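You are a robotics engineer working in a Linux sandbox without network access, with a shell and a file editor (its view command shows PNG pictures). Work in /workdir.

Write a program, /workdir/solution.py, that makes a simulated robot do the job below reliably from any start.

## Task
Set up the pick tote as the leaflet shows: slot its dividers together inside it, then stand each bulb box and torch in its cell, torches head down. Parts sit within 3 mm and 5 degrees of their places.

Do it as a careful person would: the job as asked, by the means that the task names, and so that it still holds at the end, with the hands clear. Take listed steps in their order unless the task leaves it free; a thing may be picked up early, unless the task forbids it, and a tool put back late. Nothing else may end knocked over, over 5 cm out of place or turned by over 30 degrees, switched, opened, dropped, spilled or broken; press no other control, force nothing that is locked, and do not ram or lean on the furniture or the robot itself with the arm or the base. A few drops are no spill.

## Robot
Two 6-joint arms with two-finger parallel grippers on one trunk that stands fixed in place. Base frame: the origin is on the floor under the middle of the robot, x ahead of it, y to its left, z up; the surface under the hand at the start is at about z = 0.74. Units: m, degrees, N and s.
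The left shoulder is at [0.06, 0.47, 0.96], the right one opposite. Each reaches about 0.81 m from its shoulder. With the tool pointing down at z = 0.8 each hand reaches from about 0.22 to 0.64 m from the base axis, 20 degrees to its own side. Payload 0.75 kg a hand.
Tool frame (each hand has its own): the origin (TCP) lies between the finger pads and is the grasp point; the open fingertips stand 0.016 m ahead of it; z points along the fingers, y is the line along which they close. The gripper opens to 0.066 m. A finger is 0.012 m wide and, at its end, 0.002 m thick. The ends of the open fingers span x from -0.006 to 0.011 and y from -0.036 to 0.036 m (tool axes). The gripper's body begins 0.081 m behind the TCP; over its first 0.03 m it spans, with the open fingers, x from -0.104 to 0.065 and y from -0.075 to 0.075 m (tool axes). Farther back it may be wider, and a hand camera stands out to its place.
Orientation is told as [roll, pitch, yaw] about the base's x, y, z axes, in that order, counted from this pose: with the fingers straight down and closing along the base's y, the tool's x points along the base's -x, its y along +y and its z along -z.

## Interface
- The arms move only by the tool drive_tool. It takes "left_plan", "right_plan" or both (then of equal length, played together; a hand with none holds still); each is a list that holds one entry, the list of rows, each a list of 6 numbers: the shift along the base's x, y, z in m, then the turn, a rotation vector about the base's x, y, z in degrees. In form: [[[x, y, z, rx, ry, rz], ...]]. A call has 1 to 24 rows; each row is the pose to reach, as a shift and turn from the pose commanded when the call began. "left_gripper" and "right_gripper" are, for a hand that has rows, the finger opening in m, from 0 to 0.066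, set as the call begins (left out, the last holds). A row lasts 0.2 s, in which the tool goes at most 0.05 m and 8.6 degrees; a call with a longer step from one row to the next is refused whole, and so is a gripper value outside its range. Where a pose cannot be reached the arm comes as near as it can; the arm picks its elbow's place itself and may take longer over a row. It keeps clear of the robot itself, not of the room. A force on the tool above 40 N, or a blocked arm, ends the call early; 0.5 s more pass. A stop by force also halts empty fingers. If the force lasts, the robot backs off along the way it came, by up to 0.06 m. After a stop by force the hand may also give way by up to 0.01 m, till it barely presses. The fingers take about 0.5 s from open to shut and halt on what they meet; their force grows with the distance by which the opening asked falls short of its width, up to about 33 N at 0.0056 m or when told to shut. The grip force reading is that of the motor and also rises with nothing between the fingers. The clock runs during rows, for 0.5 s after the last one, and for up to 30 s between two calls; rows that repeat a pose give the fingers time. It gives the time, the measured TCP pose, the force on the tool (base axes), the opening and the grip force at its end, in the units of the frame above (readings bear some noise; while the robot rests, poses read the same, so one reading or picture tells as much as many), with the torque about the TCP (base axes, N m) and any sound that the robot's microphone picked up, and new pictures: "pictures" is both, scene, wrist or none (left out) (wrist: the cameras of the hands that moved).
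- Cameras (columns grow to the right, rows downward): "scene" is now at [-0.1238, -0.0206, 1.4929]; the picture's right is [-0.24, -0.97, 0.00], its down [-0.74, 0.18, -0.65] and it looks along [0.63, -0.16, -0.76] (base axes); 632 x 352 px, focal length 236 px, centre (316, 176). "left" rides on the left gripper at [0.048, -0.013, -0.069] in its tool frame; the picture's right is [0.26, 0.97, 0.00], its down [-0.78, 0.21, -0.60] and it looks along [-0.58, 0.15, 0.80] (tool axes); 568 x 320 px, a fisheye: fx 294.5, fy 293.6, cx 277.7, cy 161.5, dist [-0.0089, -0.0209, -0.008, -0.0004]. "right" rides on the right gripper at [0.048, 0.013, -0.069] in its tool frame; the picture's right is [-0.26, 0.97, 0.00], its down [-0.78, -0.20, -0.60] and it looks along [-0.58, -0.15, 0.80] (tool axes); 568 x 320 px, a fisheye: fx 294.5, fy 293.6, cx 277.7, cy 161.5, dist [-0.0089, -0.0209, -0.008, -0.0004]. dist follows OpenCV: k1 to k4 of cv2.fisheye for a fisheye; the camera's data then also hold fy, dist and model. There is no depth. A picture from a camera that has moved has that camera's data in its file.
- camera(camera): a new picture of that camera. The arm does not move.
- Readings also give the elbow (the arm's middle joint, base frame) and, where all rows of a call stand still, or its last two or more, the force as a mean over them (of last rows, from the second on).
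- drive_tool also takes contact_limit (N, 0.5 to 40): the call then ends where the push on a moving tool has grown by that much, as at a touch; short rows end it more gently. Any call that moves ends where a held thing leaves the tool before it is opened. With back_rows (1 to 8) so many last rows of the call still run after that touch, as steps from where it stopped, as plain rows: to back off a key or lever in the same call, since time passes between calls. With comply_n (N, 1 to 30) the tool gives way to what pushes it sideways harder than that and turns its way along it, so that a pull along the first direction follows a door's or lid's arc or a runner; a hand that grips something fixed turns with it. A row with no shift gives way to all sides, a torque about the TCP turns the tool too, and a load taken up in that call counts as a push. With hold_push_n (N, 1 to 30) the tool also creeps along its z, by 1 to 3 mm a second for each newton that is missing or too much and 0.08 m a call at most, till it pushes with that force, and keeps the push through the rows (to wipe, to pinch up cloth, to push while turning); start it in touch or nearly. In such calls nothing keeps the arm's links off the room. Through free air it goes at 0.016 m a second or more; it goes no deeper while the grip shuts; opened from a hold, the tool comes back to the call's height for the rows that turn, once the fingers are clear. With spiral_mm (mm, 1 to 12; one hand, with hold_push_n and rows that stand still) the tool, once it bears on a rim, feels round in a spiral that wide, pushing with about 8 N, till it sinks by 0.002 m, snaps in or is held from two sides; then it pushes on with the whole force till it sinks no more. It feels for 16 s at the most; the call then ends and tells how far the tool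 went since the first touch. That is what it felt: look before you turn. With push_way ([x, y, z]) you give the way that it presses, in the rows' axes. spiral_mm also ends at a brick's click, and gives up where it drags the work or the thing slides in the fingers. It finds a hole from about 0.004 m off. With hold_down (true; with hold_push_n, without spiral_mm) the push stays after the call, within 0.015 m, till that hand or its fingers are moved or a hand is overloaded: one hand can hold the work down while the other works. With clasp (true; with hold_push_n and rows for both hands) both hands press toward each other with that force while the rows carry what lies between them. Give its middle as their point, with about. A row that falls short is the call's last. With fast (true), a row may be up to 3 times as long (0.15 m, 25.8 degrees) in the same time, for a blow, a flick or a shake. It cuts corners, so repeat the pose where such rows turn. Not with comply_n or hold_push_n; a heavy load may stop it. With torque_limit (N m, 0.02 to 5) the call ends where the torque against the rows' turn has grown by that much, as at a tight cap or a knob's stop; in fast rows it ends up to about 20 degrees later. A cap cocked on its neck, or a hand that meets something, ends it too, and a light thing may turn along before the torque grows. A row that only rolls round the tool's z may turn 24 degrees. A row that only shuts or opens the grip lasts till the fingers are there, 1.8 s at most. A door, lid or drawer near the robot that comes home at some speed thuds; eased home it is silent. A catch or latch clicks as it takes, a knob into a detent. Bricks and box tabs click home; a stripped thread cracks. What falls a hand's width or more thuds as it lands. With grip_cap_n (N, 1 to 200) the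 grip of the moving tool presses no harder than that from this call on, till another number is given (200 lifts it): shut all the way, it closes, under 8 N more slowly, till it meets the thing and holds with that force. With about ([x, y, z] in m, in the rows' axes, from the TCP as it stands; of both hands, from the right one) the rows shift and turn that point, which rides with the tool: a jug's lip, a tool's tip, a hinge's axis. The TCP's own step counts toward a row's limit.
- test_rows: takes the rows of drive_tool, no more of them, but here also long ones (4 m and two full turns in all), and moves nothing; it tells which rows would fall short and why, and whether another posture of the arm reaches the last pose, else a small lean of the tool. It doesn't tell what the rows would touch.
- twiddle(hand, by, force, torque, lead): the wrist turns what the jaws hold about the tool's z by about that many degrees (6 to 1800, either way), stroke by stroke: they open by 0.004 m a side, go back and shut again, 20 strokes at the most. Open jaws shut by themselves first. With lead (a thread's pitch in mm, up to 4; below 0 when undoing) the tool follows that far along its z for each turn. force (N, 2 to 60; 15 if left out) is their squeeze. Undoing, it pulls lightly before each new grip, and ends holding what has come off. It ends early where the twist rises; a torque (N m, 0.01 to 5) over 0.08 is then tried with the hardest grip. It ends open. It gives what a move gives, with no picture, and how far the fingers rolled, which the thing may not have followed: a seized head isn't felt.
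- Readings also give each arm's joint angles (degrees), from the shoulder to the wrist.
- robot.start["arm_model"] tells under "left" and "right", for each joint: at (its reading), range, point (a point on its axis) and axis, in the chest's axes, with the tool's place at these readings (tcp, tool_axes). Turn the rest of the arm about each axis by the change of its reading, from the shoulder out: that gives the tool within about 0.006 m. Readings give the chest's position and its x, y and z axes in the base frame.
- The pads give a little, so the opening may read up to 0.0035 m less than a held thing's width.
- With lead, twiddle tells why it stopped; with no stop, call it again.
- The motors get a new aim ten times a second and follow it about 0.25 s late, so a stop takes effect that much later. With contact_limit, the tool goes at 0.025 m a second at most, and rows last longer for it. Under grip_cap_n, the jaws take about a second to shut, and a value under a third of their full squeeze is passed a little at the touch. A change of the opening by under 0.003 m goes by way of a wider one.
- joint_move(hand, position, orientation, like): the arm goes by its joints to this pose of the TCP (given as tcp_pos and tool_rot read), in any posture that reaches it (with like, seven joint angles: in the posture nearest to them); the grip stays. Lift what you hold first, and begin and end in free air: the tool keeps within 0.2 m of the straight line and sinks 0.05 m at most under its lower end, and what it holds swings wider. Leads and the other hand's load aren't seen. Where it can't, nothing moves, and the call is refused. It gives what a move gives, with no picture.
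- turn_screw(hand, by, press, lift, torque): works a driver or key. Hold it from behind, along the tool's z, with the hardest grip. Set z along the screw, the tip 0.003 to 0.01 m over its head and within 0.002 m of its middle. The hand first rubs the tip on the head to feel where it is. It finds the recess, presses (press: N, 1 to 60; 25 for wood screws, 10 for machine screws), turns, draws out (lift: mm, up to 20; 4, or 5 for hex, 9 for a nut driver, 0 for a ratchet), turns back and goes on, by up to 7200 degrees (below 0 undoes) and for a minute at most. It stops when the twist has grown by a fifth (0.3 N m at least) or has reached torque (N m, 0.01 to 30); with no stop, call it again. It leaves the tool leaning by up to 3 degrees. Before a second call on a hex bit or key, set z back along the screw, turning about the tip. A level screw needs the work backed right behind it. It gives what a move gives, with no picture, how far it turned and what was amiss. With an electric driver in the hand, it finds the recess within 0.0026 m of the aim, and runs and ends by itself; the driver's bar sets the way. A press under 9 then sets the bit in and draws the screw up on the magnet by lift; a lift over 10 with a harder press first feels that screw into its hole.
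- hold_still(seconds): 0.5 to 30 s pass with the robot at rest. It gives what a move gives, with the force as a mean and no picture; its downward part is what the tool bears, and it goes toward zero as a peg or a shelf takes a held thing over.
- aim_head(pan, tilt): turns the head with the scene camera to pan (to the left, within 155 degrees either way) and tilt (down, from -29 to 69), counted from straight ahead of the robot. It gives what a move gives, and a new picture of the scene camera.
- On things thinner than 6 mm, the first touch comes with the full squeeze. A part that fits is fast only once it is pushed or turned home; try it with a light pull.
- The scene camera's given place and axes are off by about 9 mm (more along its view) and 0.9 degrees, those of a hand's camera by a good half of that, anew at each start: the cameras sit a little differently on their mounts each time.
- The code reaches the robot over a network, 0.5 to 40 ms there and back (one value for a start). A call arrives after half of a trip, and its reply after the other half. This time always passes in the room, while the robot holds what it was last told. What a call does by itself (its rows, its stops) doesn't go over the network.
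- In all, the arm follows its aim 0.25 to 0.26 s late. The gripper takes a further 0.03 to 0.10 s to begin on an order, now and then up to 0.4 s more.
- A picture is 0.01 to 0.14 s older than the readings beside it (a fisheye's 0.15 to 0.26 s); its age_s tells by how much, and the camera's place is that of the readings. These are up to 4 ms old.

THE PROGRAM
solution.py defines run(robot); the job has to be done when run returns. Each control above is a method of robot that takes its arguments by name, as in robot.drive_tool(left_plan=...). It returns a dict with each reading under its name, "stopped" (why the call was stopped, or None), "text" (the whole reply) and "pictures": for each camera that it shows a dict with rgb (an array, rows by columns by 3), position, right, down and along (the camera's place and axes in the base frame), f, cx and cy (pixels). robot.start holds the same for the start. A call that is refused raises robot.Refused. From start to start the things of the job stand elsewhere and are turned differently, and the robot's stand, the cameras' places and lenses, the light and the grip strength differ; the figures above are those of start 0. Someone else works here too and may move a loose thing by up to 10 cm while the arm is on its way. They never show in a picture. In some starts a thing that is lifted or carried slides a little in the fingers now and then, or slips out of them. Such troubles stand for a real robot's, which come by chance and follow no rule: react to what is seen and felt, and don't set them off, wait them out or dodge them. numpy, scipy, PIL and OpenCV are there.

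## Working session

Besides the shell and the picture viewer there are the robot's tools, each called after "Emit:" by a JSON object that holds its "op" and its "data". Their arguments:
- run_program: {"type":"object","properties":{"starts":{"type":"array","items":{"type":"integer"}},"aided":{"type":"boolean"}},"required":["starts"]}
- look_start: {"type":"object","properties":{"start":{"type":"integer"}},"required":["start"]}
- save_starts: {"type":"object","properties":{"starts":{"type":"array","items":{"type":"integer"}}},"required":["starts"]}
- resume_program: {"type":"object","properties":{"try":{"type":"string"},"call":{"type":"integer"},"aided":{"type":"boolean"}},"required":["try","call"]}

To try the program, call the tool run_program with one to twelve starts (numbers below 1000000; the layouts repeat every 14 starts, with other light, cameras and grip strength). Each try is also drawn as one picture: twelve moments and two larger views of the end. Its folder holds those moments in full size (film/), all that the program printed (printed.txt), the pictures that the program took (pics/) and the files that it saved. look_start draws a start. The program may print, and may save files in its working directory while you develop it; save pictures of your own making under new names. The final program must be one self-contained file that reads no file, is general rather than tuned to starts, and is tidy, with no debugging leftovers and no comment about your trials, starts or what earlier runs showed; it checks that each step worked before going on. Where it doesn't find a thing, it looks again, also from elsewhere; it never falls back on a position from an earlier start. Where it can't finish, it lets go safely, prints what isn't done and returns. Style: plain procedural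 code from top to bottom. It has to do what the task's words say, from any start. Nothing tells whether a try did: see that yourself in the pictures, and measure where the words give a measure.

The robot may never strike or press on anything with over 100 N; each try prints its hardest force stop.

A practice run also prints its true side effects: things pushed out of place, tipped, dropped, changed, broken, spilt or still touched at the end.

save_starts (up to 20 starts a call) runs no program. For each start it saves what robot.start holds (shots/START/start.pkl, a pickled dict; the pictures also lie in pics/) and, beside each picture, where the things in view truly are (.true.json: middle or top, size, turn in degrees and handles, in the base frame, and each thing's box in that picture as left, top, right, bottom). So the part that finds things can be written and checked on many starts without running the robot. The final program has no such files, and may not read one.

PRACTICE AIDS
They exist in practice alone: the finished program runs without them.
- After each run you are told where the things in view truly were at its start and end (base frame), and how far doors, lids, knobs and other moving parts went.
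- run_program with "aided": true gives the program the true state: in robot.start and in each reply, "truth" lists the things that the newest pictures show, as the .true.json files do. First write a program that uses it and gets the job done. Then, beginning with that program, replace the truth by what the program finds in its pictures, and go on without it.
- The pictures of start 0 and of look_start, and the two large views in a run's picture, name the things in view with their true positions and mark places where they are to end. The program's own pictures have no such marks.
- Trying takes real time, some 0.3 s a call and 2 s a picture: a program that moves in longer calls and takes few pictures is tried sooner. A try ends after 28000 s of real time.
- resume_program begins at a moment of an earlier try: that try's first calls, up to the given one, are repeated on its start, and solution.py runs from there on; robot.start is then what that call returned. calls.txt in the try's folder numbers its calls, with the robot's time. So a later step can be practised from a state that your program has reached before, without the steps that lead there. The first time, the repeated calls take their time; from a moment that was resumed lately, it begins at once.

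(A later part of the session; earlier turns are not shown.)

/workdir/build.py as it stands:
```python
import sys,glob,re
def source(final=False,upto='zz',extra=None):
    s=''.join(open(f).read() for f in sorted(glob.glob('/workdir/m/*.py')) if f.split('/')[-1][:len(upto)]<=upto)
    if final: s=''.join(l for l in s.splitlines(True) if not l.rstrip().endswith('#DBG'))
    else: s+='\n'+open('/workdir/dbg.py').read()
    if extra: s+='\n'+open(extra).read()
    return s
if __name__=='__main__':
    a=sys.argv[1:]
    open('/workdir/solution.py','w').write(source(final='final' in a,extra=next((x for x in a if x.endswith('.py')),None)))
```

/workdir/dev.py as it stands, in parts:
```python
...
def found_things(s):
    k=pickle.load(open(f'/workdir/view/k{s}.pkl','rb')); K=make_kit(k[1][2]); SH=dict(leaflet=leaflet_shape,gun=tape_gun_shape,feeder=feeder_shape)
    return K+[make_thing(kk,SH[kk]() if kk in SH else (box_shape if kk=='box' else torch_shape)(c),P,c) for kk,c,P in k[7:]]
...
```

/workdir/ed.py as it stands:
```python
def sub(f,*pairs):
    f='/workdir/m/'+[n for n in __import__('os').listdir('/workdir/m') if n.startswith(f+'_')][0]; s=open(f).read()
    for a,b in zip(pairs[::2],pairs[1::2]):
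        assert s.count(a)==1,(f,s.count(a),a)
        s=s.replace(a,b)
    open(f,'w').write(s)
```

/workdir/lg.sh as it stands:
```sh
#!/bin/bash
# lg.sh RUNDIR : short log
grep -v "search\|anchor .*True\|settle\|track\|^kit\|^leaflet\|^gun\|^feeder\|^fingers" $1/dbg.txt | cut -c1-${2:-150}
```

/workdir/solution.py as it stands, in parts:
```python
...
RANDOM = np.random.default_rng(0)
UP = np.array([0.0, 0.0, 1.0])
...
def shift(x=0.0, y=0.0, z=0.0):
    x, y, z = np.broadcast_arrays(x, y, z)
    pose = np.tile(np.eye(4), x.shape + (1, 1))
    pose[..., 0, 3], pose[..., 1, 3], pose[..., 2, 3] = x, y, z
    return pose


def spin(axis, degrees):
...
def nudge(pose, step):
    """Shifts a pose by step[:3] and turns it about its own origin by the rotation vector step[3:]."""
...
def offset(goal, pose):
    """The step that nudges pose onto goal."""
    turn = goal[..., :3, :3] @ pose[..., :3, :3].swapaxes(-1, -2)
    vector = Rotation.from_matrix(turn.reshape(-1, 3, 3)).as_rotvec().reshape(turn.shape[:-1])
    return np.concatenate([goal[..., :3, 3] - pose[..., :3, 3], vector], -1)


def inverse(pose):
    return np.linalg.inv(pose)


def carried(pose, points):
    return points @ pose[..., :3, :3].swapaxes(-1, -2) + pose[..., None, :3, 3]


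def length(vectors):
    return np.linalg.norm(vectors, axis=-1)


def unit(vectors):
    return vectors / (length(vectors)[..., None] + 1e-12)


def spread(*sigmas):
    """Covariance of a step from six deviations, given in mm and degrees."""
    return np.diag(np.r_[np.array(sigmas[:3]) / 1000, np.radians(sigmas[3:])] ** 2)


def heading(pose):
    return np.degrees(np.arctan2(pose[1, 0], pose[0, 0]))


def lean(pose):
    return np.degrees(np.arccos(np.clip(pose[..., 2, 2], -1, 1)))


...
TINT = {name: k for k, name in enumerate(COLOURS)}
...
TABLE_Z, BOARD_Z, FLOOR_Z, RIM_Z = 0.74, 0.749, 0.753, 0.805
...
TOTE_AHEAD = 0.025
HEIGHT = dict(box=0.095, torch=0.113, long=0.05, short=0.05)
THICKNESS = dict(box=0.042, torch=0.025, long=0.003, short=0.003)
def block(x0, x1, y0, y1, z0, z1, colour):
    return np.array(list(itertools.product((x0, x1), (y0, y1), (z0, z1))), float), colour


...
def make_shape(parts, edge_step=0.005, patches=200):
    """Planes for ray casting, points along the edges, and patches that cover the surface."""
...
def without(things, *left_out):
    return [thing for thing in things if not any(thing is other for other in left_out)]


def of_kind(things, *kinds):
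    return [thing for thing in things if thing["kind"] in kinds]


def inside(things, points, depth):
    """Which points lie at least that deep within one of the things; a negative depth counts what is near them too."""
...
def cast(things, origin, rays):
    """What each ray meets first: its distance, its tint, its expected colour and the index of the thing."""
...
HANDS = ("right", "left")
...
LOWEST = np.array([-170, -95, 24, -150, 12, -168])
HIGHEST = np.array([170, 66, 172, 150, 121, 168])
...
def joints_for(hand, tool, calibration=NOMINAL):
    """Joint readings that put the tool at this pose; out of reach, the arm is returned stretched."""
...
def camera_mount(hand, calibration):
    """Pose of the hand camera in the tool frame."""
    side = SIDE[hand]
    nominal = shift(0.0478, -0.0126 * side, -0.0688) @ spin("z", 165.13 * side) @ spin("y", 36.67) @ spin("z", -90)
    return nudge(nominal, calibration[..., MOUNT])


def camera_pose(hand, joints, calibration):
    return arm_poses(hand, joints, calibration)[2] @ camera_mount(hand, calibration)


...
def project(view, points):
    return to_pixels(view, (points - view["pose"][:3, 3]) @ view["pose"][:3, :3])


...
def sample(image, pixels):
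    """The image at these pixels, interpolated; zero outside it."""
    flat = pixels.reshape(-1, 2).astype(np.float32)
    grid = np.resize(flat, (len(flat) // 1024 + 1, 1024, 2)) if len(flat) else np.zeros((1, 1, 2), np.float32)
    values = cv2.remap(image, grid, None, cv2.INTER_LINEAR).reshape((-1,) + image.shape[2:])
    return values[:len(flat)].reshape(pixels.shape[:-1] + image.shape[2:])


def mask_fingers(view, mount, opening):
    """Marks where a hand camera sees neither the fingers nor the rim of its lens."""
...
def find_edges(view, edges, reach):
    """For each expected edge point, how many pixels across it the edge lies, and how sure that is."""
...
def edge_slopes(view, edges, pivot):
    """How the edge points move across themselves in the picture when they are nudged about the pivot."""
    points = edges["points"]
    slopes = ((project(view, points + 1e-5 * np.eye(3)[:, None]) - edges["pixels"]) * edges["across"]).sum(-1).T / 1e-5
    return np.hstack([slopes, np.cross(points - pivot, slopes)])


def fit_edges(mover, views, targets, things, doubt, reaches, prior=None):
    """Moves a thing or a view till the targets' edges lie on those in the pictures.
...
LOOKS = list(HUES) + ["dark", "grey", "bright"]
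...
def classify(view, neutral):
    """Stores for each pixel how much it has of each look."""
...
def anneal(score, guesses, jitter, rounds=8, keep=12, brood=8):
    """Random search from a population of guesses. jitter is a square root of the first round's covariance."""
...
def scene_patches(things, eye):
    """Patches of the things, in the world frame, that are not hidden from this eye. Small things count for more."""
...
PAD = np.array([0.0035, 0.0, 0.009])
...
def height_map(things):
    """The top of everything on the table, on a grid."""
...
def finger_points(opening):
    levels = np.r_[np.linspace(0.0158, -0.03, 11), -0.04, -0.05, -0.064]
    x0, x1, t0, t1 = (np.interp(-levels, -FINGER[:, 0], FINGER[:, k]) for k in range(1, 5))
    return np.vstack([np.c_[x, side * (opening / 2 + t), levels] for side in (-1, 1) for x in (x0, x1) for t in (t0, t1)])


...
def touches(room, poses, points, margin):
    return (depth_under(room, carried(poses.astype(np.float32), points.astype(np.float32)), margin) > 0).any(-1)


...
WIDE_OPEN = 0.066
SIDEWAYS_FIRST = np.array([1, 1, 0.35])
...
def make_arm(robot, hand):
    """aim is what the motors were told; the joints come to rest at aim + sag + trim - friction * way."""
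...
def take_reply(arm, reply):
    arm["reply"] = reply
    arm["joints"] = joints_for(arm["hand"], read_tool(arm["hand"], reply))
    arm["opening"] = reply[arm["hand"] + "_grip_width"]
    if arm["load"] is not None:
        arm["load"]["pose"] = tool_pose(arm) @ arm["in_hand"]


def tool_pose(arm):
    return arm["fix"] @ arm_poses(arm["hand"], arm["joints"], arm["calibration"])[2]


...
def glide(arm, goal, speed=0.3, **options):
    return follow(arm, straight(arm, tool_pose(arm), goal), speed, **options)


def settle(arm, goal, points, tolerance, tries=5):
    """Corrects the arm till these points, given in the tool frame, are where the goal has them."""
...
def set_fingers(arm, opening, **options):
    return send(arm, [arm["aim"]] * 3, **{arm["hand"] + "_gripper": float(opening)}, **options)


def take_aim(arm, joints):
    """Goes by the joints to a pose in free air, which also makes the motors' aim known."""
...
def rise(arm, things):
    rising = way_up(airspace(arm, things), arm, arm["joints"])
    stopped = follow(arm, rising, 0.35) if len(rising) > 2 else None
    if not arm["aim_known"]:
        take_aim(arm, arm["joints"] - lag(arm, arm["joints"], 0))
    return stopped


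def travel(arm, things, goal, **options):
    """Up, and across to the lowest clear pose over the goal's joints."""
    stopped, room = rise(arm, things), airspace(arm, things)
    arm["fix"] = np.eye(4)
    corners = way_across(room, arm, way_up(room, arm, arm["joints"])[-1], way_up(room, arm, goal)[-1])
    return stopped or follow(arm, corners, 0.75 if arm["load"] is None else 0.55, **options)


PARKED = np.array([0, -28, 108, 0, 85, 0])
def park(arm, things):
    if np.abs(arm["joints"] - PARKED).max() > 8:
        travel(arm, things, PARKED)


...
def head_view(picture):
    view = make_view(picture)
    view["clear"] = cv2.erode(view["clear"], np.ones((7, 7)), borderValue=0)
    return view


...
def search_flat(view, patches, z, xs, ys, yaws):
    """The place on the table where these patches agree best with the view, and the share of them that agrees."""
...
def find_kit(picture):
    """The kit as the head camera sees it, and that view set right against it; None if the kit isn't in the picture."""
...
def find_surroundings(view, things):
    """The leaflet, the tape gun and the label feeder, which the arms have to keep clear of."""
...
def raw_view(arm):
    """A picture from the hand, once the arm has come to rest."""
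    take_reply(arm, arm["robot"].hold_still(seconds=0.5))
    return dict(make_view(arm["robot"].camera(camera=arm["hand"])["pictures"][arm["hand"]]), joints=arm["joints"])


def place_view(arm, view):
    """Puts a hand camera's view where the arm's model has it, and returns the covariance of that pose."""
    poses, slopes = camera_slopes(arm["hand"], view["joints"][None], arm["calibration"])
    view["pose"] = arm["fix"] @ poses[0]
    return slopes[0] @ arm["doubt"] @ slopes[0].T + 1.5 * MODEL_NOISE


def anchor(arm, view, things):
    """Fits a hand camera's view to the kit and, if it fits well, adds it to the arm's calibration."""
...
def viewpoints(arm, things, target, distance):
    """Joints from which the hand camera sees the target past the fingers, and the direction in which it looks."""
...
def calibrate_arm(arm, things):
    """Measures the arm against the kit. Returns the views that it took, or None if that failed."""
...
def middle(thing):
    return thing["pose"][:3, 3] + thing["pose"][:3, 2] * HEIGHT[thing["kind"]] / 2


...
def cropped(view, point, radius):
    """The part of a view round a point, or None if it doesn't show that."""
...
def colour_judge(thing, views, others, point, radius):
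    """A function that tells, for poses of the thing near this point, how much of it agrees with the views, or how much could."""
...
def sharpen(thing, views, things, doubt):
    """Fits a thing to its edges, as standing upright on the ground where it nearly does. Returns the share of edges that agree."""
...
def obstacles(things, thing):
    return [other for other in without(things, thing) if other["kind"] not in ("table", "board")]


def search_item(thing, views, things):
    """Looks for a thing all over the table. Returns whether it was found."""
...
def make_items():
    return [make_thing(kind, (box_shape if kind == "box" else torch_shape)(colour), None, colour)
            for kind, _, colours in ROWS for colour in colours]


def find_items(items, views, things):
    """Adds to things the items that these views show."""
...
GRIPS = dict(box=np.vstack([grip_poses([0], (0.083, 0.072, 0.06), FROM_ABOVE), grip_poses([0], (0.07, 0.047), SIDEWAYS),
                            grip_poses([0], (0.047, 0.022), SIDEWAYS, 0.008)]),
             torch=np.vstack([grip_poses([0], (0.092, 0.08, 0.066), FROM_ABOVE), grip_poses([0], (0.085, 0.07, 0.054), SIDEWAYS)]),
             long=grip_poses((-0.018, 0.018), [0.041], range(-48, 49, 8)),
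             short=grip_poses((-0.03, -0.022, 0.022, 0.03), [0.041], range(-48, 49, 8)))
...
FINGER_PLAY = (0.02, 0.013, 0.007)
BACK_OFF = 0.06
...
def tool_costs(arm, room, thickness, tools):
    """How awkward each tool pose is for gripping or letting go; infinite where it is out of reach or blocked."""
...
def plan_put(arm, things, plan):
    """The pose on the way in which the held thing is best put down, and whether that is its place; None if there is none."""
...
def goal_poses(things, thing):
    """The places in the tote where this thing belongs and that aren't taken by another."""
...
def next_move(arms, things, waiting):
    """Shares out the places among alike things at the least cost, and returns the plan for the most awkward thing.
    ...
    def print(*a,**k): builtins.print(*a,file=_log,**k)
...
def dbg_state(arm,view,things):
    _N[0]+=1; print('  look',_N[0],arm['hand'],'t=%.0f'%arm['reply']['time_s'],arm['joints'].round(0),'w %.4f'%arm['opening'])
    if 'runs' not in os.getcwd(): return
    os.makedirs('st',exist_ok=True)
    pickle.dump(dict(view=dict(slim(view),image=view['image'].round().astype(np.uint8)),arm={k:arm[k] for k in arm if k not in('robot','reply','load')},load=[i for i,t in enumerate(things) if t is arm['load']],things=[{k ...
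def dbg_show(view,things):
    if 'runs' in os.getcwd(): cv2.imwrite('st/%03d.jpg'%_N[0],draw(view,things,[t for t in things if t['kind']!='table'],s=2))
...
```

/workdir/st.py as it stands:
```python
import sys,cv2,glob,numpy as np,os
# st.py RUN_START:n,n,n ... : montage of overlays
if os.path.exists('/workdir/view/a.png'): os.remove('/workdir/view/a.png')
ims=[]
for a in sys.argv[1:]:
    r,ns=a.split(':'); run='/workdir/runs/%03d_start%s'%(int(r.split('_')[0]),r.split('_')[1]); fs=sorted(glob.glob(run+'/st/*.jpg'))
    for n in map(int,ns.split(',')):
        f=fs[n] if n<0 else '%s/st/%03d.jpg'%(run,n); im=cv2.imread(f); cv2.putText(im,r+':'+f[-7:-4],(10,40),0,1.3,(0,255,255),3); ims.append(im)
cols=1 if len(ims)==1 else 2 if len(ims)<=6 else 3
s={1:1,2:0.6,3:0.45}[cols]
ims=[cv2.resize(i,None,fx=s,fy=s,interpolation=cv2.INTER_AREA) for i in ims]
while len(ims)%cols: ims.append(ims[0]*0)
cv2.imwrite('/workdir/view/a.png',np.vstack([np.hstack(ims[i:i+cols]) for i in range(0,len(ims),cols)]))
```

```bash
cd /workdir; cat > e1.py <<'EOF'
from ed import sub
sub('b','''def board_shape():''','''TOTE_FLOOR = make_shape([block(-0.0557, 0.0557, -0.1128, 0.1128, 0, FLOOR_Z - BOARD_Z, "tote")], 9, 9)


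def board_shape():''')
sub('d','''            found.append(np.c_[(*find_edges(view, edges, reach), sign * edge_slopes(view, edges, mover["pose"][:3, 3]))])
        found = np.vstack(found)
        error, sure, slopes, step = found[:, 0], found[:, 1], found[:, 2:], np.zeros(6)
''','''            found.append(np.c_[(*find_edges(view, edges, reach), sign * edge_slopes(view, edges, mover["pose"][:3, 3]))])
        found = np.vstack(found)
        slack = np.hypot(1, SHAPE_ERROR * length(found[:, 2:5]))
        error, sure, slopes, step = found[:, 0] / slack, found[:, 1], found[:, 2:] / slack[:, None], np.zeros(6)
''','''# ---------------------------------------------------------------- fitting shapes to edges
''','''# ---------------------------------------------------------------- fitting shapes to edges

SHAPE_ERROR = 0.0003

''')
sub('e','''def depth_under(''','''def ground_map(things):
    """The level on which things stand: the table, the board and the floor of the tote."""
    return height_map(of_kind(things, "board") + [dict(tote, shape=TOTE_FLOOR) for tote in of_kind(things, "tote")])


def depth_under(''')
sub('h','''    ground = height_map(of_kind(things, "board"))
    upright''','''    ground = ground_map(things)
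    upright''','''obstacles(things, thing), height_map(of_kind(things, "board"))''','''obstacles(things, thing), ground_map(things)''')
sub('g','''    good = agree > (150 if blur > 4 else 40) and agree > 0.62 * expected
''','''    good = agree > (max(150, 0.62 * expected) if blur > 4 else max(30, 0.5 * expected))
''')
sub('i','REGRIP_COST = 1.2','REGRIP_COST = 1.8')
EOF
python3 e1.py
cat > m/j_handle.py <<'EOF'


# ---------------------------------------------------------------- keeping track of things

DIVIDERS, ITEMS = ("long", "short"), ("box", "torch")


def doubt_about(pivot, pose, *sigmas):
    """The covariance of a pose, from deviations along and about the axes of another pose."""
    axes, lever = pivot[:3, :3], pose[:3, 3] - pivot[:3, 3]
    slopes = np.block([[axes, np.cross(axes.T, lever).T], [np.zeros((3, 3)), axes]])
    return slopes @ spread(*sigmas) @ slopes.T


def colour_start(thing, views, things, doubt):
    """The pose within a thing's doubt in which its colours agree best with the views."""
    prior, root = thing["pose"], np.linalg.cholesky(doubt)
    judge = colour_judge(thing, views, obstacles(things, thing), middle(thing), 0.08)
    whole = judge(prior[None], whole=True)[0] + 1e-6
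    step, _ = anneal(lambda steps: judge(nudge(prior, steps @ root.T)) / whole - 0.006 * (steps * steps).sum(1),
                     np.vstack([np.zeros(6), 1.5 * RANDOM.normal(size=(100, 6))]), 0.5 * np.eye(6), 6, 6, 8)
    return nudge(prior, root @ step)


def track(thing, views, things, doubt):
    """Fits a thing anew within its doubt. Returns the share of its edges that agree, or None if too few are in view."""
    prior, root = thing["pose"], np.linalg.cholesky(doubt)
    best = (-1, 0, prior)
    for attempt in range(7):
        if attempt == 1 and thing["kind"] in ITEMS:
            thing["pose"] = colour_start(dict(thing, pose=prior), views, without(things, thing), doubt)
        elif attempt:
            thing["pose"] = nudge(prior, root @ RANDOM.normal(0, 1.3, 6))
        agree, expected, _ = fit_edges(thing, views, [thing], things, doubt, (10, 6, 4, 3, 2), prior)
        moved = length(np.linalg.solve(root, offset(thing["pose"], prior)))
        best = max(best, (agree / (expected + 4) - 0.04 * moved, expected, thing["pose"]), key=lambda fit: fit[0])
        print("      track", thing["colour"], "%d/%d" % (agree, expected), (offset(thing["pose"], prior) * U).round(1))  #DBG
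        if best[0] > 0.62 or best[1] < 12:
            break
    thing["pose"] = best[2] if best[0] > 0.3 else prior
    return best[0] if best[1] >= 12 else None


def is_gone(thing, view, things):
    """Whether a view shows the bare table or board where a box or torch should be."""
    shape, eye = thing["shape"], view["pose"][:3, 3]
    coloured = shape["point_tints"] == TINT[thing["colour"]]
    points, normals = carried(thing["pose"], shape["points"][coloured]), shape["normals"][coloured] @ thing["pose"][:3, :3].T
    rays = unit(points - eye)
    seen = (cast(things, eye, rays)[0] > length(points - eye) - 0.003) & (rays @ view["pose"][:3, 2] > 0.3)
    area = (seen * np.maximum(-(rays * normals).sum(1), 0) * shape["patch"]) @ sample(view["looks"], project(view, points))
    own, bare = area[LOOKS.index(thing["colour"])], area[LOOKS.index("wood")] + area[LOOKS.index("grey")]
    return bare > 0.0005 and bare > 3 * own


def find_again(thing, views, things):
    """Checks that a resting thing is about where it was, and corrects its pose."""
    centre = thing["pose"] @ shift(z=HEIGHT[thing["kind"]] / 2)
    sigmas = (0.6, 2, 1, 1, 2, 0.6) if thing["kind"] in DIVIDERS else (3, 3, 3, 3, 3, 5)
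    fit = track(thing, views, things, doubt_about(centre, thing["pose"], *sigmas))
    if thing["kind"] in ITEMS and fit is not None:
        if fit < 0.3 or is_gone(thing, views[-1], things):
            return False
        sharpen(thing, views, things, spread(1, 1, 1, 1, 1, 2))
    return fit is None or fit > 0.3


def move_tote(things, pose):
    """Puts the tote at a level pose, and what stands in it along with it."""
    tote = of_kind(things, "tote")[0]
    motion = shift(*pose[:2, 3], BOARD_Z) @ spin("z", heading(pose)) @ inverse(tote["pose"])
    for thing in things:
        if thing is tote or thing["placed"]:
            thing["pose"] = motion @ thing["pose"]


def follow_tote(view, things, play=1.0, reaches=(5, 3, 2)):
    """The tote stands loose, so it is measured anew in every view. Returns False if it is clearly not where it was."""
    tote, seen = of_kind(things, "tote")[0], dict(view)
    targets = [tote] + [thing for thing in of_kind(things, *DIVIDERS) if thing["placed"]]
    doubt = doubt_about(tote["pose"], view["pose"], 1.2 * play, 1.2 * play, 0.2, 0.05, 0.05, 0.6 * play)
    agree, expected, _ = fit_edges(seen, [seen], targets, things, doubt, reaches)
    print("   tote %d/%d" % (agree, expected), (offset(view["pose"] @ inverse(seen["pose"]) @ tote["pose"], of_kind(things, "board")[0]["pose"] @ shift(TOTE_AHEAD)) * U).round(1))  #DBG
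    if agree > max(30, 0.5 * expected):
        move_tote(things, view["pose"] @ inverse(seen["pose"]) @ tote["pose"])
    return expected < 60 or agree > 0.4 * expected


def look(arm, things):
    """Takes a picture from the hand, and from it corrects where the hand, its load and the tote are."""
    view = raw_view(arm)
    mask_fingers(view, camera_mount(arm["hand"], arm["calibration"]), arm["opening"])
    classify(view, arm["neutral"])
    place_view(arm, view)
    dbg_state(arm, view, things)  #DBG
    if holds(arm):
        load, tool = arm["load"], tool_pose(arm)
        track(load, [view], things, doubt_about(tool @ shift(*PAD), load["pose"], 3, 0.4, 3, 0.8, 5, 0.8))
        arm["in_hand"] = inverse(tool) @ load["pose"]
    anchor(arm, view, things)
    view["shows_tote"] = follow_tote(view, things)
    arm["fix"] = view["pose"] @ inverse(camera_pose(arm["hand"], arm["joints"], arm["calibration"]))
    take_reply(arm, arm["reply"])
    dbg_show(view, things)  #DBG
    return view


def glance(arm, head):
    """A new picture from the head, which has not moved since it took the view head."""
    view = dict(head_view(arm["robot"].camera(camera="scene")["pictures"]["scene"]), pose=head["pose"])
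    classify(view, head["neutral"])
    return view


# ---------------------------------------------------------------- picking up and putting down

def spans(arm, thing):
    """Whether the closed fingers stand as far apart as they do on this thing."""
    return max(THICKNESS[thing["kind"]] - 0.007, 0.0008) < arm["opening"] < THICKNESS[thing["kind"]] + 0.017


def holds(arm):
    return arm["load"] is not None and spans(arm, arm["load"])


def widest_opening(things, thing, tool):
    """The widest opening with which the fingers get to and from this pose past the other things."""
    room, way = height_map(without(things, thing)), tool @ shift(z=np.linspace(0, -BACK_OFF, 5))
    openings = THICKNESS[thing["kind"]] + np.array(FINGER_PLAY)
    return next((opening for opening in openings if not touches(room, way, finger_points(opening), 3).any()), openings[-1])


def squared(thing, in_hand):
    """How a thing sits once the closing fingers have centred it and turned it to lie flat between them."""
    side = np.abs(in_hand[1, :2]).argmax()
    across = in_hand[:3, side] * np.sign(in_hand[1, side])
    if thing["kind"] == "torch":
        across = unit(np.array([0, 1, 0]) - in_hand[1, 2] * in_hand[:3, 2])
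    held = shift(*(in_hand[:3, 3] + in_hand[:3, 2] * ((PAD - in_hand[:3, 3]) @ in_hand[:3, 2])))
    turned = nudge(held, np.r_[0, 0, 0, np.cross(across, [0, 1, 0])]) @ inverse(held) @ in_hand
    return shift(y=-held[1, 3]) @ turned


def travel_over(arm, things, tool, **options):
    return travel(arm, things, np.clip(joints_for(arm["hand"], tool, arm["calibration"]), LOWEST, HIGHEST), **options)


def pick(plan, things, head):
    """Grips and lifts a thing. Returns None, or what went wrong."""
    arm, thing, grip = plan["arm"], plan["thing"], plan["grip"]
    fingers = arm["hand"] + "_gripper"
    travel_over(arm, things, thing["pose"] @ grip @ shift(z=-BACK_OFF), **{fingers: WIDE_OPEN})
    views, overview = [look(arm, things)], glance(arm, head)
    for item in of_kind(things, *ITEMS):
        item["astray"] = is_gone(item, overview, things) or is_gone(item, views[0], things)
    if any(item["astray"] for item in things):
        return "something was moved"
    for back in (BACK_OFF, 0.025):
        if not find_again(thing, views, things):
            thing["astray"] = True
            return "it is not where it was"
        tool = thing["pose"] @ grip
        if not np.isfinite(tool_costs(arm, height_map(without(things, thing)), THICKNESS[thing["kind"]], tool[None])[0]):
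            return "the way to it is blocked"
        opening = widest_opening(things, thing, tool)
        glide(arm, tool @ shift(z=-back), 0.25, **{fingers: opening})
        if back == BACK_OFF:
            views.append(look(arm, things))
    settle(arm, tool @ shift(z=-back), PAD[None], 0.0015)
    glide(arm, tool, 0.15)
    settle(arm, tool, PAD[None], 0.0015, 3)
    set_fingers(arm, 0)
    print("   gripped", arm["opening"], arm["reply"][arm["hand"] + "_gripper_force"], (offset(tool_pose(arm), tool) * U).round(1))  #DBG
    if not spans(arm, thing):
        let_go(arm, opening)
        thing["astray"] = True
        return "the fingers missed it"
    arm["load"], arm["in_hand"], thing["placed"] = thing, squared(thing, inverse(tool_pose(arm)) @ thing["pose"]), False
    glide(arm, shift(z=0.025) @ tool_pose(arm), 0.15, free=False)
    rise(arm, things)
    look(arm, things)
    return None if holds(arm) else "it slipped out"


def let_go(arm, opening):
    """Opens the fingers and draws them back along themselves."""
    arm["load"] = None
    set_fingers(arm, opening)
    glide(arm, tool_pose(arm) @ shift(z=-BACK_OFF), 0.2, free=False)


def tool_for(arm, base, place, height=0.0):
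    """The tool pose that has the load at a height over a place, given in the frame of the thing base."""
    return shift(z=height) @ base["pose"] @ place @ inverse(arm["in_hand"])


def load_miss(arm, tool):
    """How far each corner of the load is from where this tool pose has it."""
    corners = carried(arm["in_hand"], arm["load"]["shape"]["corners"])
    return carried(tool_pose(arm), corners) - carried(tool, corners)


def steer(arm, things, base, place, height, tolerance):
    """Brings the load to a height over a place, by sight."""
    for _ in range(4):
        settle(arm, tool_for(arm, base, place, height), carried(arm["in_hand"], arm["load"]["shape"]["corners"]), 0.8 * tolerance)
        look(arm, things)
        miss = length(load_miss(arm, tool_for(arm, base, place, height)) * SIDEWAYS_FIRST).max()
        print("    steer", (offset(arm["load"]["pose"], shift(z=height) @ base["pose"] @ place) * U).round(1), "%.1f" % (1e3 * miss))  #DBG
        if miss < tolerance or not holds(arm):
            break


def lower(arm, things, base, place):
    """Lowers the load in stages to just over a place. Returns False if it caught on something or slipped out."""
    slotted = arm["load"]["kind"] in DIVIDERS
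    glide(arm, tool_for(arm, base, place, 0.057), 0.25)
    steer(arm, things, base, place, 0.056, 0.0014 if slotted else 0.003)
    for height in (0.04, 0.0035):
        if not holds(arm) or glide(arm, tool_for(arm, base, place, height), 0.1, free=not slotted):
            return False
        look(arm, things)
        print("    lowered", height, (offset(arm["load"]["pose"], shift(z=height) @ base["pose"] @ place) * U).round(1), arm["reply"][arm["hand"] + "_contact_force"])  #DBG
        if load_miss(arm, tool_for(arm, base, place, height))[:, 2].max() > 0.005:
            return False
    if not slotted and length(load_miss(arm, tool_for(arm, base, place, height)) * SIDEWAYS_FIRST).max() > 0.0018:
        steer(arm, things, base, place, height, 0.0018)
    return holds(arm)


def put(arm, things, base, place):
    """Sets the load down at a place in the frame of the thing base. Returns None, or what went wrong."""
    thing = arm["load"]
    travel_over(arm, things, tool_for(arm, base, place))
    if not look(arm, things)["shows_tote"] and base["kind"] == "tote":
        return "the tote was moved"
    if not any(holds(arm) and lower(arm, things, base, place) for _ in range(4)):
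        return "it doesn't go in" if holds(arm) else "it slipped out"
    for again in range(3):
        if again:
            glide(arm, tool_for(arm, base, place, 0.004), 0.1, free=False)
        glide(arm, tool_for(arm, base, place, -0.0015), 0.08, free=False)
        print("    down", (offset(thing["pose"], base["pose"] @ place) * U).round(1))  #DBG
        if thing["kind"] in DIVIDERS or length(load_miss(arm, tool_for(arm, base, place)).mean(0)[:2]) < 0.0015:
            break
    opening = widest_opening(things, thing, tool_pose(arm))
    thing["pose"], thing["placed"] = base["pose"] @ place, base["kind"] == "tote"
    let_go(arm, opening)
    thing["astray"] = not find_again(thing, [look(arm, things)], things)
    return "it is not where it was put" if thing["astray"] else None
EOF
cat > m/k_task.py <<'EOF'


# ---------------------------------------------------------------- the job

ORDER = DIVIDERS + ITEMS
MOST_MOVES = 60
NAMES = dict(long="long divider", short="short divider", box="{} bulb box", torch="{} torch")
SWEEP = [(x, y, 0.78) for y in (-0.45, -0.2, 0.05, 0.3, 0.5) for x in (0.33, 0.56)]


def name_of(thing):
    return NAMES[thing["kind"]].format(thing["colour"])


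def make_way(arms, arm, things):
    for other in without(arms, arm):
        park(other, things)


def survey(arms):
    """Finds the kit and calibrates both arms against it. Returns the things and the views, the head's first, or None."""
    for pan, tilt in ((0, 48), (0, 56), (-20, 48), (20, 48), (0, 40)):
        found = find_kit(arms[0]["robot"].aim_head(pan=pan, tilt=tilt)["pictures"]["scene"])
        if found:
            things, views = found[0] + find_surroundings(found[1], found[0]), [found[1]]
            for arm in arms:
                make_way(arms, arm, things)
                views += calibrate_arm(arm, things) or [None]
            if all(views):
                return things, views
            make_way(arms, None, things)
    return None


def look_at(arms, things, point, earlier, distance=0.2):
    """A hand's view of a point, from a direction that the earlier views don't have; none if no hand gets there."""
    seen_from = [unit(point - view["pose"][:3, 3]) for view in earlier if view["lens"] is not None and cropped(view, point, 0.03)]
    others, best = [thing for thing in obstacles(things, None) if not inside([thing], point[None], -0.01)[0]], None
    for arm, reach in itertools.product(arms, (distance, distance + 0.07, distance + 0.15)):
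        joints, ways = viewpoints(arm, things, point, reach)
        if len(joints):
            novelty = np.min([length(ways - way) for way in seen_from + [-UP, UP]], 0)
            merits = (np.minimum(novelty, 0.6) - 3 * reach - 0.001 * np.abs(joints - arm["joints"]).max(1)
                      - (cast(others, point, -ways)[0] < reach))
            if best is None or merits.max() > best[0]:
                best = merits.max(), arm, joints[merits.argmax()]
    if best is None:
        return []
    _, arm, joints = best
    make_way(arms, arm, things)
    travel(arm, things, joints, **{arm["hand"] + "_gripper": WIDE_OPEN})
    return [look(arm, things)]


def locate(item, arms, things, head):
    """Searches for a box or torch: from the head, round its last place, then all over the table. Adds it to things if found."""
    make_way(arms, None, things)
    views = [glance(arms[0], head)]
    for points in ([], [] if item["pose"] is None else [middle(item)] * 2, SWEEP):
        for point in points:
            views += look_at(arms, things, np.array(point), views, 0.28)
        if search_item(item, views, things):
            for _ in range(2):
                views += look_at(arms, things + [item], middle(item), views)
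            if search_item(item, views, things):
                things.append(item)
                return True
    return False


def find_tote(arms, things, head):
    """Searches for the tote round its last place, with the head camera."""
    view, tote = glance(arms[0], head), of_kind(things, "tote")[0]
    patches = scene_patches([tote] + [thing for thing in things if thing["placed"]], view["pose"][:3, 3])
    to_tote = inverse(tote["pose"])
    patches.update(points=carried(to_tote, patches["points"]), normals=patches["normals"] @ to_tote[:3, :3].T)
    x, y = tote["pose"][:2, 3, None] + np.arange(-0.12, 0.13, 0.02)
    move_tote(things, search_flat(view, patches, BOARD_Z, x, y, heading(tote["pose"]) + np.arange(-30, 31, 15))[0])
    follow_tote(view, things, 5, (3, 2, 2))


def misfit(thing, things):
    """How far a thing is from the nearest of its places, as a share of what is allowed."""
    shares = [9.0]
    for goal in goal_poses(things, thing):
        error = inverse(goal) @ thing["pose"]
        period = dict(long=180, short=180, box=90, torch=1e-6)[thing["kind"]]
        turn = abs((heading(error) + period / 2) % period - period / 2)
        centre = error[:3, 3] + (error[:3, 2] - UP) * HEIGHT[thing["kind"]] / 2
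        shares.append(max(length(centre) / 0.003, np.hypot(turn, lean(error)) / 5))
    return min(shares)


def set_down(plan, things, head):
    """Puts the load in its place, or else on the way there. Returns None, or what went wrong last."""
    arm, trouble = plan["arm"], "there is no room to put it down"
    for _ in range(5):
        target = plan_put(arm, things, plan) if holds(arm) else None
        if target is None:
            break
        base = of_kind(things, "tote" if target[1] else "board")[0]
        trouble = put(arm, things, base, inverse(base["pose"]) @ target[0])
        if arm["load"] is None:
            return trouble
        print("  put:", trouble)  #DBG
        if trouble == "the tote was moved":
            before = base["pose"]
            find_tote([arm], things, head)
            plan["poses"][0] = base["pose"] @ inverse(before) @ plan["poses"][0]
        else:
            plan["values"][target[2]] = np.inf
    return trouble


def empty_hand(arm, things):
    """After a failure: lowers what the hand still holds onto what lies under it, and lets go."""
    thing = arm["load"]
    if thing is None:
        return
    thing["astray"] = True
    if holds(arm):
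        room = height_map(without(things, thing))
        drop = depth_under(room, carried(thing["pose"], thing["shape"]["corners"]), 0).max()
        glide(arm, shift(z=drop) @ tool_pose(arm), 0.15, free=False)
        let_go(arm, widest_opening(things, thing, tool_pose(arm)))
    arm["load"] = None


def move(plan, arms, things, head):
    """Carries out a plan, and checks where the thing has come to rest."""
    arm, thing = plan["arm"], plan["thing"]
    print("PLAN", name_of(thing), thing["pose"][:3, 3], "lean %d" % lean(thing["pose"]), arm["hand"], "cost %.1f tilt %d" % (plan["cost"], 180 - lean(thing["pose"] @ plan["grip"])))  #DBG
    make_way(arms, arm, things)
    trouble = pick(plan, things, head) or set_down(plan, things, head)
    empty_hand(arm, things)
    print("DONE", trouble, thing["placed"], "misfit %.2f" % misfit(thing, things))  #DBG
    if trouble:
        print(f"The {name_of(thing)}: {trouble}.")
        thing["grudge"] = thing["grudge"] + np.zeros((len(arms), len(GRIPS[thing["kind"]])))
        thing["grudge"][plan["choice"]] += 0.7
    if thing["placed"] and misfit(thing, things) > 0.75:
        thing["placed"] = False


def inspect_tote(arms, things):
    """Looks at the tote from several sides, and marks the parts that are not in their places."""
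    tote, views = of_kind(things, "tote")[0], []
    for y in (0.06, -0.06, 0.0):
        views += look_at(arms, things, carried(tote["pose"], np.array([[0, y, 0.08]]))[0], views, 0.18)
    for thing in [thing for thing in things if thing["placed"]]:
        thing["astray"] = not find_again(thing, views, things)
        print("CHECK", name_of(thing), thing["astray"], "misfit %.2f" % misfit(thing, things))  #DBG
        thing["placed"] = not thing["astray"] and misfit(thing, things) < 0.9


def set_up_tote(arms, things, parts, head):
    searches = 0
    for _ in range(MOST_MOVES):
        for item in of_kind(parts, *ITEMS):
            if item["astray"] and searches < 20:
                searches, item["placed"], things[:] = searches + 1, False, without(things, item)
                item["astray"] = not locate(item, arms, things, head)
        if all(part["placed"] for part in parts):
            inspect_tote(arms, things)
        kinds = [kind for kind in ORDER if not all(part["placed"] for part in of_kind(parts, kind))]
        if not kinds:
            return
        groups = [[thing for thing in of_kind(things, kind) if not thing["placed"]] for kind in (kinds[:1] if kinds[0] in DIVIDERS else kinds)]
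        plan = next(filter(None, (next_move(arms, things, waiting) for waiting in groups if waiting)), None)
        if plan is not None:
            move(plan, arms, things, head)
        elif searches >= 20 or not any(item["astray"] for item in of_kind(parts, *ITEMS)):
            return


def run(robot):
    arms = [make_arm(robot, hand) for hand in HANDS]
    for arm in arms:
        take_aim(arm, PARKED.astype(float))
    set_fingers(arms[0], 0); print("EMPTY", arms[0]["opening"])  #DBG
    scene = survey(arms)
    if scene is None:
        print("Nothing is done: the kit was not found, or the arms could not be calibrated against it.")
        return
    things, views = scene
    items = make_items()
    find_items(items, views, things)
    parts = of_kind(things, *DIVIDERS) + items
    try:
        set_up_tote(arms, things, parts, views[0])
    except robot.Refused as refusal:
        print("The robot refused a move:", refusal)
    for arm in arms:
        empty_hand(arm, things)
        park(arm, things)
    undone = [name_of(part) for part in parts if not part["placed"]]
    print("Not in place: " + ", ".join(undone) + "." if undone else "The tote is set up.")
EOF
cat > e1.py <<'EOF'
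from ed import sub
sub('b','placed=False, grudge=0)','placed=False, astray=False, grudge=0)')
sub('d','''    view["looks"] = np.stack(looks, -1) * view["clear"][..., None]''','''    view["looks"], view["neutral"] = np.stack(looks, -1) * view["clear"][..., None], neutral''')
sub('h','''    found = []
    for item in items:
        if search_item(item, views, things):
            things.append(item)
            found.append(item)
    for item in found:
        item["fit"] = sharpen(item, views, things, spread(2, 2, 2, 3, 3, 6))
''','''    for item in items:
        item["astray"] = not search_item(item, views, things)
        if not item["astray"]:
            things.append(item)
    for item in of_kind(things, "box", "torch"):
        item["astray"] = sharpen(item, views, things, spread(2, 2, 2, 3, 3, 6)) < 0.4
''','''    """Adds to things the items that these views show."""''','''    """Adds to things the items that these views show. Those that they don't show, or only poorly, are marked as astray."""''')
sub('i','''(poses[best] @ turns[best, 0], best == 0) if''','''(poses[best] @ turns[best, 0], best == 0, best) if''')
EOF
python3 e1.py; python3 build.py; python3 -c "import ast;ast.parse(open('/workdir/solution.py').read())"
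cat > t13.py <<'EOF'
from dev import *
# is_gone statistics on survey data
for s in (14,15,16,17,18,20,21,22,23,24,25):
    log,K,V=survey(s); T=found_things(s); out=[]
    for it in of_kind(T,'box','torch'):
        r=[is_gone(it,v,T) for v in V]; moved=dict(it,pose=shift(0,0.05)@it['pose']); T2=without(T,it)+[moved]
        out.append('%d/%d%d'%(sum(r),is_gone(moved,V[0],T2),sum(is_gone(moved,v,T2) for v in V[1:])>0))
    print(s,out)
EOF
OMP_NUM_THREADS=1 python3 t13.py; python3 -m pyflakes solution.py 2>/dev/null | head
```

```text
14 ['0/11', '0/11', '0/11', '0/11', '0/11', '0/11', '0/00', '0/01']
15 ['0/11', '0/11', '0/11', '0/11', '0/11', '0/11', '0/11', '0/11']
16 ['0/01', '0/01', '0/11', '0/11', '0/11', '0/11', '0/11', '0/11']
17 ['0/11', '0/11', '0/11', '0/11', '0/11', '0/11', '0/11', '0/00']
18 ['0/11', '0/10', '0/01', '0/11', '0/11', '0/11', '0/11', '0/11']
20 ['0/11', '0/11', '0/10', '0/11', '0/11', '0/11', '0/11', '0/11']
21 ['0/10', '0/11', '0/00', '0/11', '0/11', '0/11', '0/11', '0/01']
22 ['0/11', '0/11', '0/11', '0/11', '0/11', '0/11', '0/11', '0/11']
23 ['0/11', '0/11', '0/11', '0/11', '0/11', '0/11', '0/11', '0/11']
24 ['0/10', '0/11', '0/11', '0/11', '0/11', '0/11', '0/11', '0/11']
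25 ['0/11', '0/11', '0/11', '0/11', '0/11', '0/11', '0/11', '0/11']
```

```bash
cd /workdir; (sleep 400; top -b -n 2 -d 5 | tail -40 > /tmp/top.txt) >/dev/null 2>&1 &
```

```text
(no output)
```

Emit:
{"op": "run_program", "data": {"starts": [0,1,2,5,12,13]}}

```text
start 0: the program ran to its end; ended at 1274 s after 747 calls; force stops 0; side effects: none; picture: runs/015_start0/film.png
truly, at the start (base frame, m): long divider middle [0.343, -0.08, 0.774], turned -90.0 degrees; short divider middle [0.383, 0.125, 0.774], turned -90.0 degrees; short divider middle [0.458, 0.125, 0.774], turned -90.0 degrees; short divider middle [0.533, 0.125, 0.774], turned -90.0 degrees; candle bulb box middle [0.379, -0.261, 0.796], turned 159.0 degrees; candle bulb box middle [0.32, 0.166, 0.796], turned -107.0 degrees; oven bulb box middle [0.385, 0.263, 0.796], turned -165.0 degrees; fridge bulb box middle [0.618, -0.317, 0.792], turned -123.0 degrees; red pocket torch middle [0.491, -0.394, 0.805], turned 166.0 degrees; green pocket torch middle [0.455, -0.326, 0.805], turned -179.0 degrees; green pocket torch middle [0.397, -0.579, 0.757], turned 155.0 degrees; red pocket torch middle [0.569, -0.191, 0.805], turned -176.0 degrees; pick tote middle [0.466, -0.08, 0.777], turned -90.0 degrees; tote kit board middle [0.443, -0.08, 0.751], turned -90.0 degrees
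truly, at the end (base frame, m): long divider middle [0.47, -0.081, 0.778], turned 90.0 degrees; short divider middle [0.47, -0.138, 0.778], turned 179.0 degrees; short divider middle [0.47, -0.081, 0.778], turned 180.0 degrees; short divider middle [0.471, -0.024, 0.778], turned 0.0 degrees; candle bulb box middle [0.499, -0.052, 0.8], turned 90.0 degrees; candle bulb box middle [0.501, 0.005, 0.8], turned -90.0 degrees; oven bulb box middle [0.499, -0.11, 0.8], turned 0.0 degrees; fridge bulb box middle [0.497, -0.165, 0.8], turned -91.0 degrees; red pocket torch middle [0.442, -0.167, 0.809], turned 85.0 degrees; green pocket torch middle [0.443, -0.11, 0.809], turned -29.0 degrees; green pocket torch middle [0.441, -0.051, 0.809], turned 4.0 degrees; red pocket torch middle [0.442, 0.004, 0.809], turned -177.0 degrees; shipping label middle [0.543, 0.465, 0.815], turned -90.0 degrees; label feeder middle [0.569, 0.465, 0.777], turned -90.0 degrees

start 1: the program ran to its end; ended at 1012 s after 628 calls; force stops 0; side effects: none; picture: runs/015_start1/film.png
truly, at the start (base frame, m): long divider middle [0.293, -0.08, 0.774], turned -90.0 degrees; short divider middle [0.333, 0.125, 0.774], turned -90.0 degrees; short divider middle [0.408, 0.125, 0.774], turned -90.0 degrees; short divider middle [0.483, 0.125, 0.774], turned -90.0 degrees; candle bulb box middle [0.375, -0.336, 0.796], turned 129.0 degrees; candle bulb box middle [0.323, 0.26, 0.796], turned 6.0 degrees; oven bulb box middle [0.483, 0.302, 0.796], turned 69.0 degrees; fridge bulb box middle [0.42, -0.424, 0.796], turned -48.0 degrees; red pocket torch middle [0.345, -0.451, 0.805], turned 39.0 degrees; green pocket torch middle [0.497, -0.312, 0.805], turned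 -85.0 degrees; green pocket torch middle [0.608, -0.13, 0.772], turned -101.0 degrees; red pocket torch middle [0.523, -0.463, 0.805], turned -147.0 degrees; pick tote middle [0.416, -0.08, 0.777], turned -90.0 degrees; tote kit board middle [0.393, -0.08, 0.751], turned -90.0 degrees; shipping label middle [0.493, 0.465, 0.815], turned -90.0 degrees
truly, at the end (base frame, m): long divider middle [0.417, -0.08, 0.778], turned -90.0 degrees; short divider middle [0.417, -0.08, 0.778], turned 180.0 degrees; short divider middle [0.417, -0.137, 0.778], turned 180.0 degrees; short divider middle [0.418, -0.023, 0.778], turned 0.0 degrees; candle bulb box middle [0.446, -0.052, 0.8], turned 91.0 degrees; candle bulb box middle [0.446, 0.005, 0.8], turned 0.0 degrees; oven bulb box middle [0.446, -0.109, 0.8], turned 90.0 degrees; fridge bulb box middle [0.445, -0.166, 0.8], turned -90.0 degrees; red pocket torch middle [0.391, 0.006, 0.809], turned -45.0 degrees; green pocket torch middle [0.389, -0.052, 0.809], turned -139.0 degrees; green pocket torch middle [0.39, -0.111, 0.809], turned -169.0 degrees; red pocket torch middle [0.388, -0.165, 0.809], turned -98.0 degrees; shipping label middle [0.493, 0.465, 0.815], turned -90.0 degrees; label feeder middle [0.519, 0.465, 0.777], turned -90.0 degrees

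start 2: the program ran to its end; ended at 2421 s after 1380 calls; force stops 0; side effects: none; picture: runs/015_start2/film.png
truly, at the start (base frame, m): long divider middle [0.343, 0.02, 0.774], turned -90.0 degrees; short divider middle [0.383, 0.225, 0.774], turned -90.0 degrees; short divider middle [0.458, 0.225, 0.774], turned -90.0 degrees; short divider middle [0.533, 0.225, 0.774], turned -90.0 degrees; candle bulb box middle [0.464, -0.467, 0.761], turned 98.0 degrees; candle bulb box middle [0.466, 0.491, 0.761], turned -50.0 degrees; oven bulb box middle [0.324, 0.314, 0.796], turned 2.0 degrees; fridge bulb box middle [0.453, -0.284, 0.796], turned 155.0 degrees; red pocket torch middle [0.303, -0.279, 0.805], turned 180.0 degrees; green pocket torch middle [0.383, -0.292, 0.805], turned -21.0 degrees; green pocket torch middle [0.617, -0.265, 0.796], turned 102.0 degrees; red pocket torch middle [0.626, -0.123, 0.796], turned 93.0 degrees; pick tote middle [0.465, 0.02, 0.777], turned -90.0 degrees; tote kit board middle [0.443, 0.02, 0.751], turned -90.0 degrees; shipping label middle [0.543, 0.565, 0.815], turned -90.0 degrees
truly, at the end (base frame, m): long divider middle [0.455, -0.007, 0.778], turned -88.0 degrees; short divider middle [0.453, 0.05, 0.778], turned 2.0 degrees; short divider middle [0.457, -0.065, 0.778], turned 2.0 degrees; short divider middle [0.455, -0.008, 0.778], turned 2.0 degrees; candle bulb box middle [0.481, 0.079, 0.8], turned 91.0 degrees; candle bulb box middle [0.482, 0.022, 0.8], turned -179.0 degrees; oven bulb box middle [0.484, -0.036, 0.8], turned -177.0 degrees; fridge bulb box middle [0.486, -0.092, 0.8], turned 92.0 degrees; red pocket torch middle [0.43, -0.093, 0.809], turned -54.0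 degrees; green pocket torch middle [0.427, 0.021, 0.809], turned -133.0 degrees; green pocket torch middle [0.428, -0.037, 0.809], turned -92.0 degrees; red pocket torch middle [0.423, 0.076, 0.809], turned -95.0 degrees; shipping label middle [0.543, 0.565, 0.815], turned -90.0 degrees; label feeder middle [0.569, 0.565, 0.777], turned -90.0 degrees

start 5: the program ran to its end; ended at 1266 s after 800 calls; force stops 0; side effects: none; picture: runs/015_start5/film.png
truly, at the start (base frame, m): long divider middle [0.293, -0.13, 0.774], turned -90.0 degrees; short divider middle [0.333, 0.075, 0.774], turned -90.0 degrees; short divider middle [0.408, 0.075, 0.774], turned -90.0 degrees; short divider middle [0.483, 0.075, 0.774], turned -90.0 degrees; candle bulb box middle [0.456, -0.308, 0.796], turned -179.0 degrees; candle bulb box middle [0.432, 0.195, 0.796], turned 35.0 degrees; oven bulb box middle [0.587, 0.198, 0.787], turned 105.0 degrees; fridge bulb box middle [0.358, -0.602, 0.761], turned -116.0 degrees; red pocket torch middle [0.298, -0.382, 0.805], turned -48.0 degrees; green pocket torch middle [0.536, -0.188, 0.805], turned 81.0 degrees; green pocket torch middle [0.4, -0.473, 0.805], turned -171.0 degrees; red pocket torch middle [0.282, -0.634, 0.758], turned -179.0 degrees; pick tote middle [0.415, -0.13, 0.777], turned -90.0 degrees; tote kit board middle [0.393, -0.13, 0.751], turned -90.0 degrees; shipping label middle [0.493, 0.415, 0.815], turned -90.0 degrees; label feeder middle [0.519, 0.415, 0.777], turned -90.0 degrees
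truly, at the end (base frame, m): long divider middle [0.418, -0.13, 0.778], turned -90.0 degrees; short divider middle [0.418, -0.073, 0.778], turned -180.0 degrees; short divider middle [0.418, -0.131, 0.778], turned -180.0 degrees; short divider middle [0.418, -0.187, 0.778], turned -180.0 degrees; candle bulb box middle [0.447, -0.102, 0.8], turned -89.0 degrees; candle bulb box middle [0.447, -0.043, 0.8], turned 91.0 degrees; oven bulb box middle [0.447, -0.157, 0.8], turned -180.0 degrees; fridge bulb box middle [0.447, -0.217, 0.8], turned -179.0 degrees; red pocket torch middle [0.389, -0.043, 0.809], turned 89.0 degrees; green pocket torch middle [0.389, -0.1, 0.809], turned -116.0 degrees; green pocket torch middle [0.39, -0.16, 0.809], turned 180.0 degrees; red pocket torch middle [0.392, -0.216, 0.809], turned -175.0 degrees; shipping label middle [0.493, 0.415, 0.815], turned -90.0 degrees; label feeder middle [0.519, 0.415, 0.777], turned -90.0 degrees

start 12: the program ran to its end; ended at 952 s after 549 calls; force stops 0; side effects: none; picture: runs/015_start12/film.png
truly, at the start (base frame, m): long divider middle [0.393, 0.07, 0.774], turned -90.0 degrees; short divider middle [0.433, 0.275, 0.774], turned -90.0 degrees; short divider middle [0.508, 0.275, 0.774], turned -90.0 degrees; short divider middle [0.583, 0.275, 0.774], turned -90.0 degrees; candle bulb box middle [0.633, -0.087, 0.796], turned 99.0 degrees; candle bulb box middle [0.583, 0.372, 0.796], turned -1.0 degrees; oven bulb box middle [0.67, 0.17, 0.787], turned 3.0 degrees; fridge bulb box middle [0.674, 0.032, 0.791], turned -59.0 degrees; red pocket torch middle [0.5, -0.236, 0.805], turned 108.0 degrees; green pocket torch middle [0.371, -0.101, 0.805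], turned 103.0 degrees; green pocket torch middle [0.619, -0.196, 0.805], turned -101.0 degrees; red pocket torch middle [0.431, -0.437, 0.757], turned 171.0 degrees; shipping label middle [0.593, 0.615, 0.815], turned -90.0 degrees; pick tote middle [0.515, 0.07, 0.777], turned -90.0 degrees; label feeder middle [0.619, 0.615, 0.777], turned -90.0 degrees; tote kit board middle [0.493, 0.07, 0.751], turned -90.0 degrees
truly, at the end (base frame, m): long divider middle [0.518, 0.07, 0.778], turned -90.0 degrees; short divider middle [0.518, 0.127, 0.778], turned 0.0 degrees; short divider middle [0.518, 0.013, 0.778], turned -180.0 degrees; short divider middle [0.518, 0.07, 0.778], turned 0.0 degrees; candle bulb box middle [0.548, 0.099, 0.8], turned 0.0 degrees; candle bulb box middle [0.546, 0.155, 0.8], turned 0.0 degrees; oven bulb box middle [0.548, 0.042, 0.8], turned 0.0 degrees; fridge bulb box middle [0.674, 0.032, 0.791], turned -59.0 degrees; red pocket torch middle [0.489, 0.156, 0.809], turned 43.0 degrees; green pocket torch middle [0.49, 0.098, 0.809], turned 83.0 degrees; green pocket torch middle [0.489, 0.041, 0.809], turned -147.0 degrees; red pocket torch middle [0.489, -0.013, 0.809], turned 46.0 degrees; shipping label middle [0.593, 0.615, 0.815], turned -90.0 degrees

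start 13: the program ran to its end; ended at 1092 s after 664 calls; force stops 0; side effects: none; picture: runs/015_start13/film.png
truly, at the start (base frame, m): long divider middle [0.343, -0.08, 0.774], turned -90.0 degrees; short divider middle [0.383, 0.125, 0.774], turned -90.0 degrees; short divider middle [0.458, 0.125, 0.774], turned -90.0 degrees; short divider middle [0.533, 0.125, 0.774], turned -90.0 degrees; candle bulb box middle [0.394, -0.364, 0.796], turned -170.0 degrees; candle bulb box middle [0.317, 0.175, 0.796], turned -45.0 degrees; oven bulb box middle [0.661, 0.159, 0.761], turned 59.0 degrees; fridge bulb box middle [0.352, -0.458, 0.796], turned -59.0 degrees; red pocket torch middle [0.576, -0.082, 0.805], turned -94.0 degrees; green pocket torch middle [0.628, -0.208, 0.796], turned 8.0 degrees; green pocket torch middle [0.31, -0.392, 0.805], turned -84.0 degrees; red pocket torch middle [0.612, -0.356, 0.796], turned 96.0 degrees; pick tote middle [0.465, -0.08, 0.777], turned -90.0 degrees; tote kit board middle [0.443, -0.08, 0.751], turned -90.0 degrees; shipping label middle [0.543, 0.465, 0.815], turned -90.0 degrees; tote leaflet middle [0.781, -0.147, 0.873], turned -90.0 degrees
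truly, at the end (base frame, m): long divider middle [0.47, -0.079, 0.778], turned 90.0 degrees; short divider middle [0.47, -0.08, 0.778], turned -180.0 degrees; short divider middle [0.47, -0.023, 0.778], turned 0.0 degrees; short divider middle [0.47, -0.136, 0.778], turned -180.0 degrees; candle bulb box middle [0.498, -0.051, 0.8], turned 90.0 degrees; candle bulb box middle [0.499, 0.004, 0.8], turned -180.0 degrees; oven bulb box middle [0.499, -0.109, 0.8], turned 90.0 degrees; fridge bulb box middle [0.499, -0.165, 0.8], turned -180.0 degrees; red pocket torch middle [0.441, 0.006, 0.809], turned -76.0 degrees; green pocket torch middle [0.441, -0.051, 0.809], turned -21.0 degrees; green pocket torch middle [0.442, -0.107, 0.809], turned -7.0 degrees; red pocket torch middle [0.441, -0.161, 0.809], turned 16.0 degrees; shipping label middle [0.543, 0.465, 0.815], turned -90.0 degrees; label feeder middle [0.569, 0.465, 0.777], turned -90.0 degrees
```

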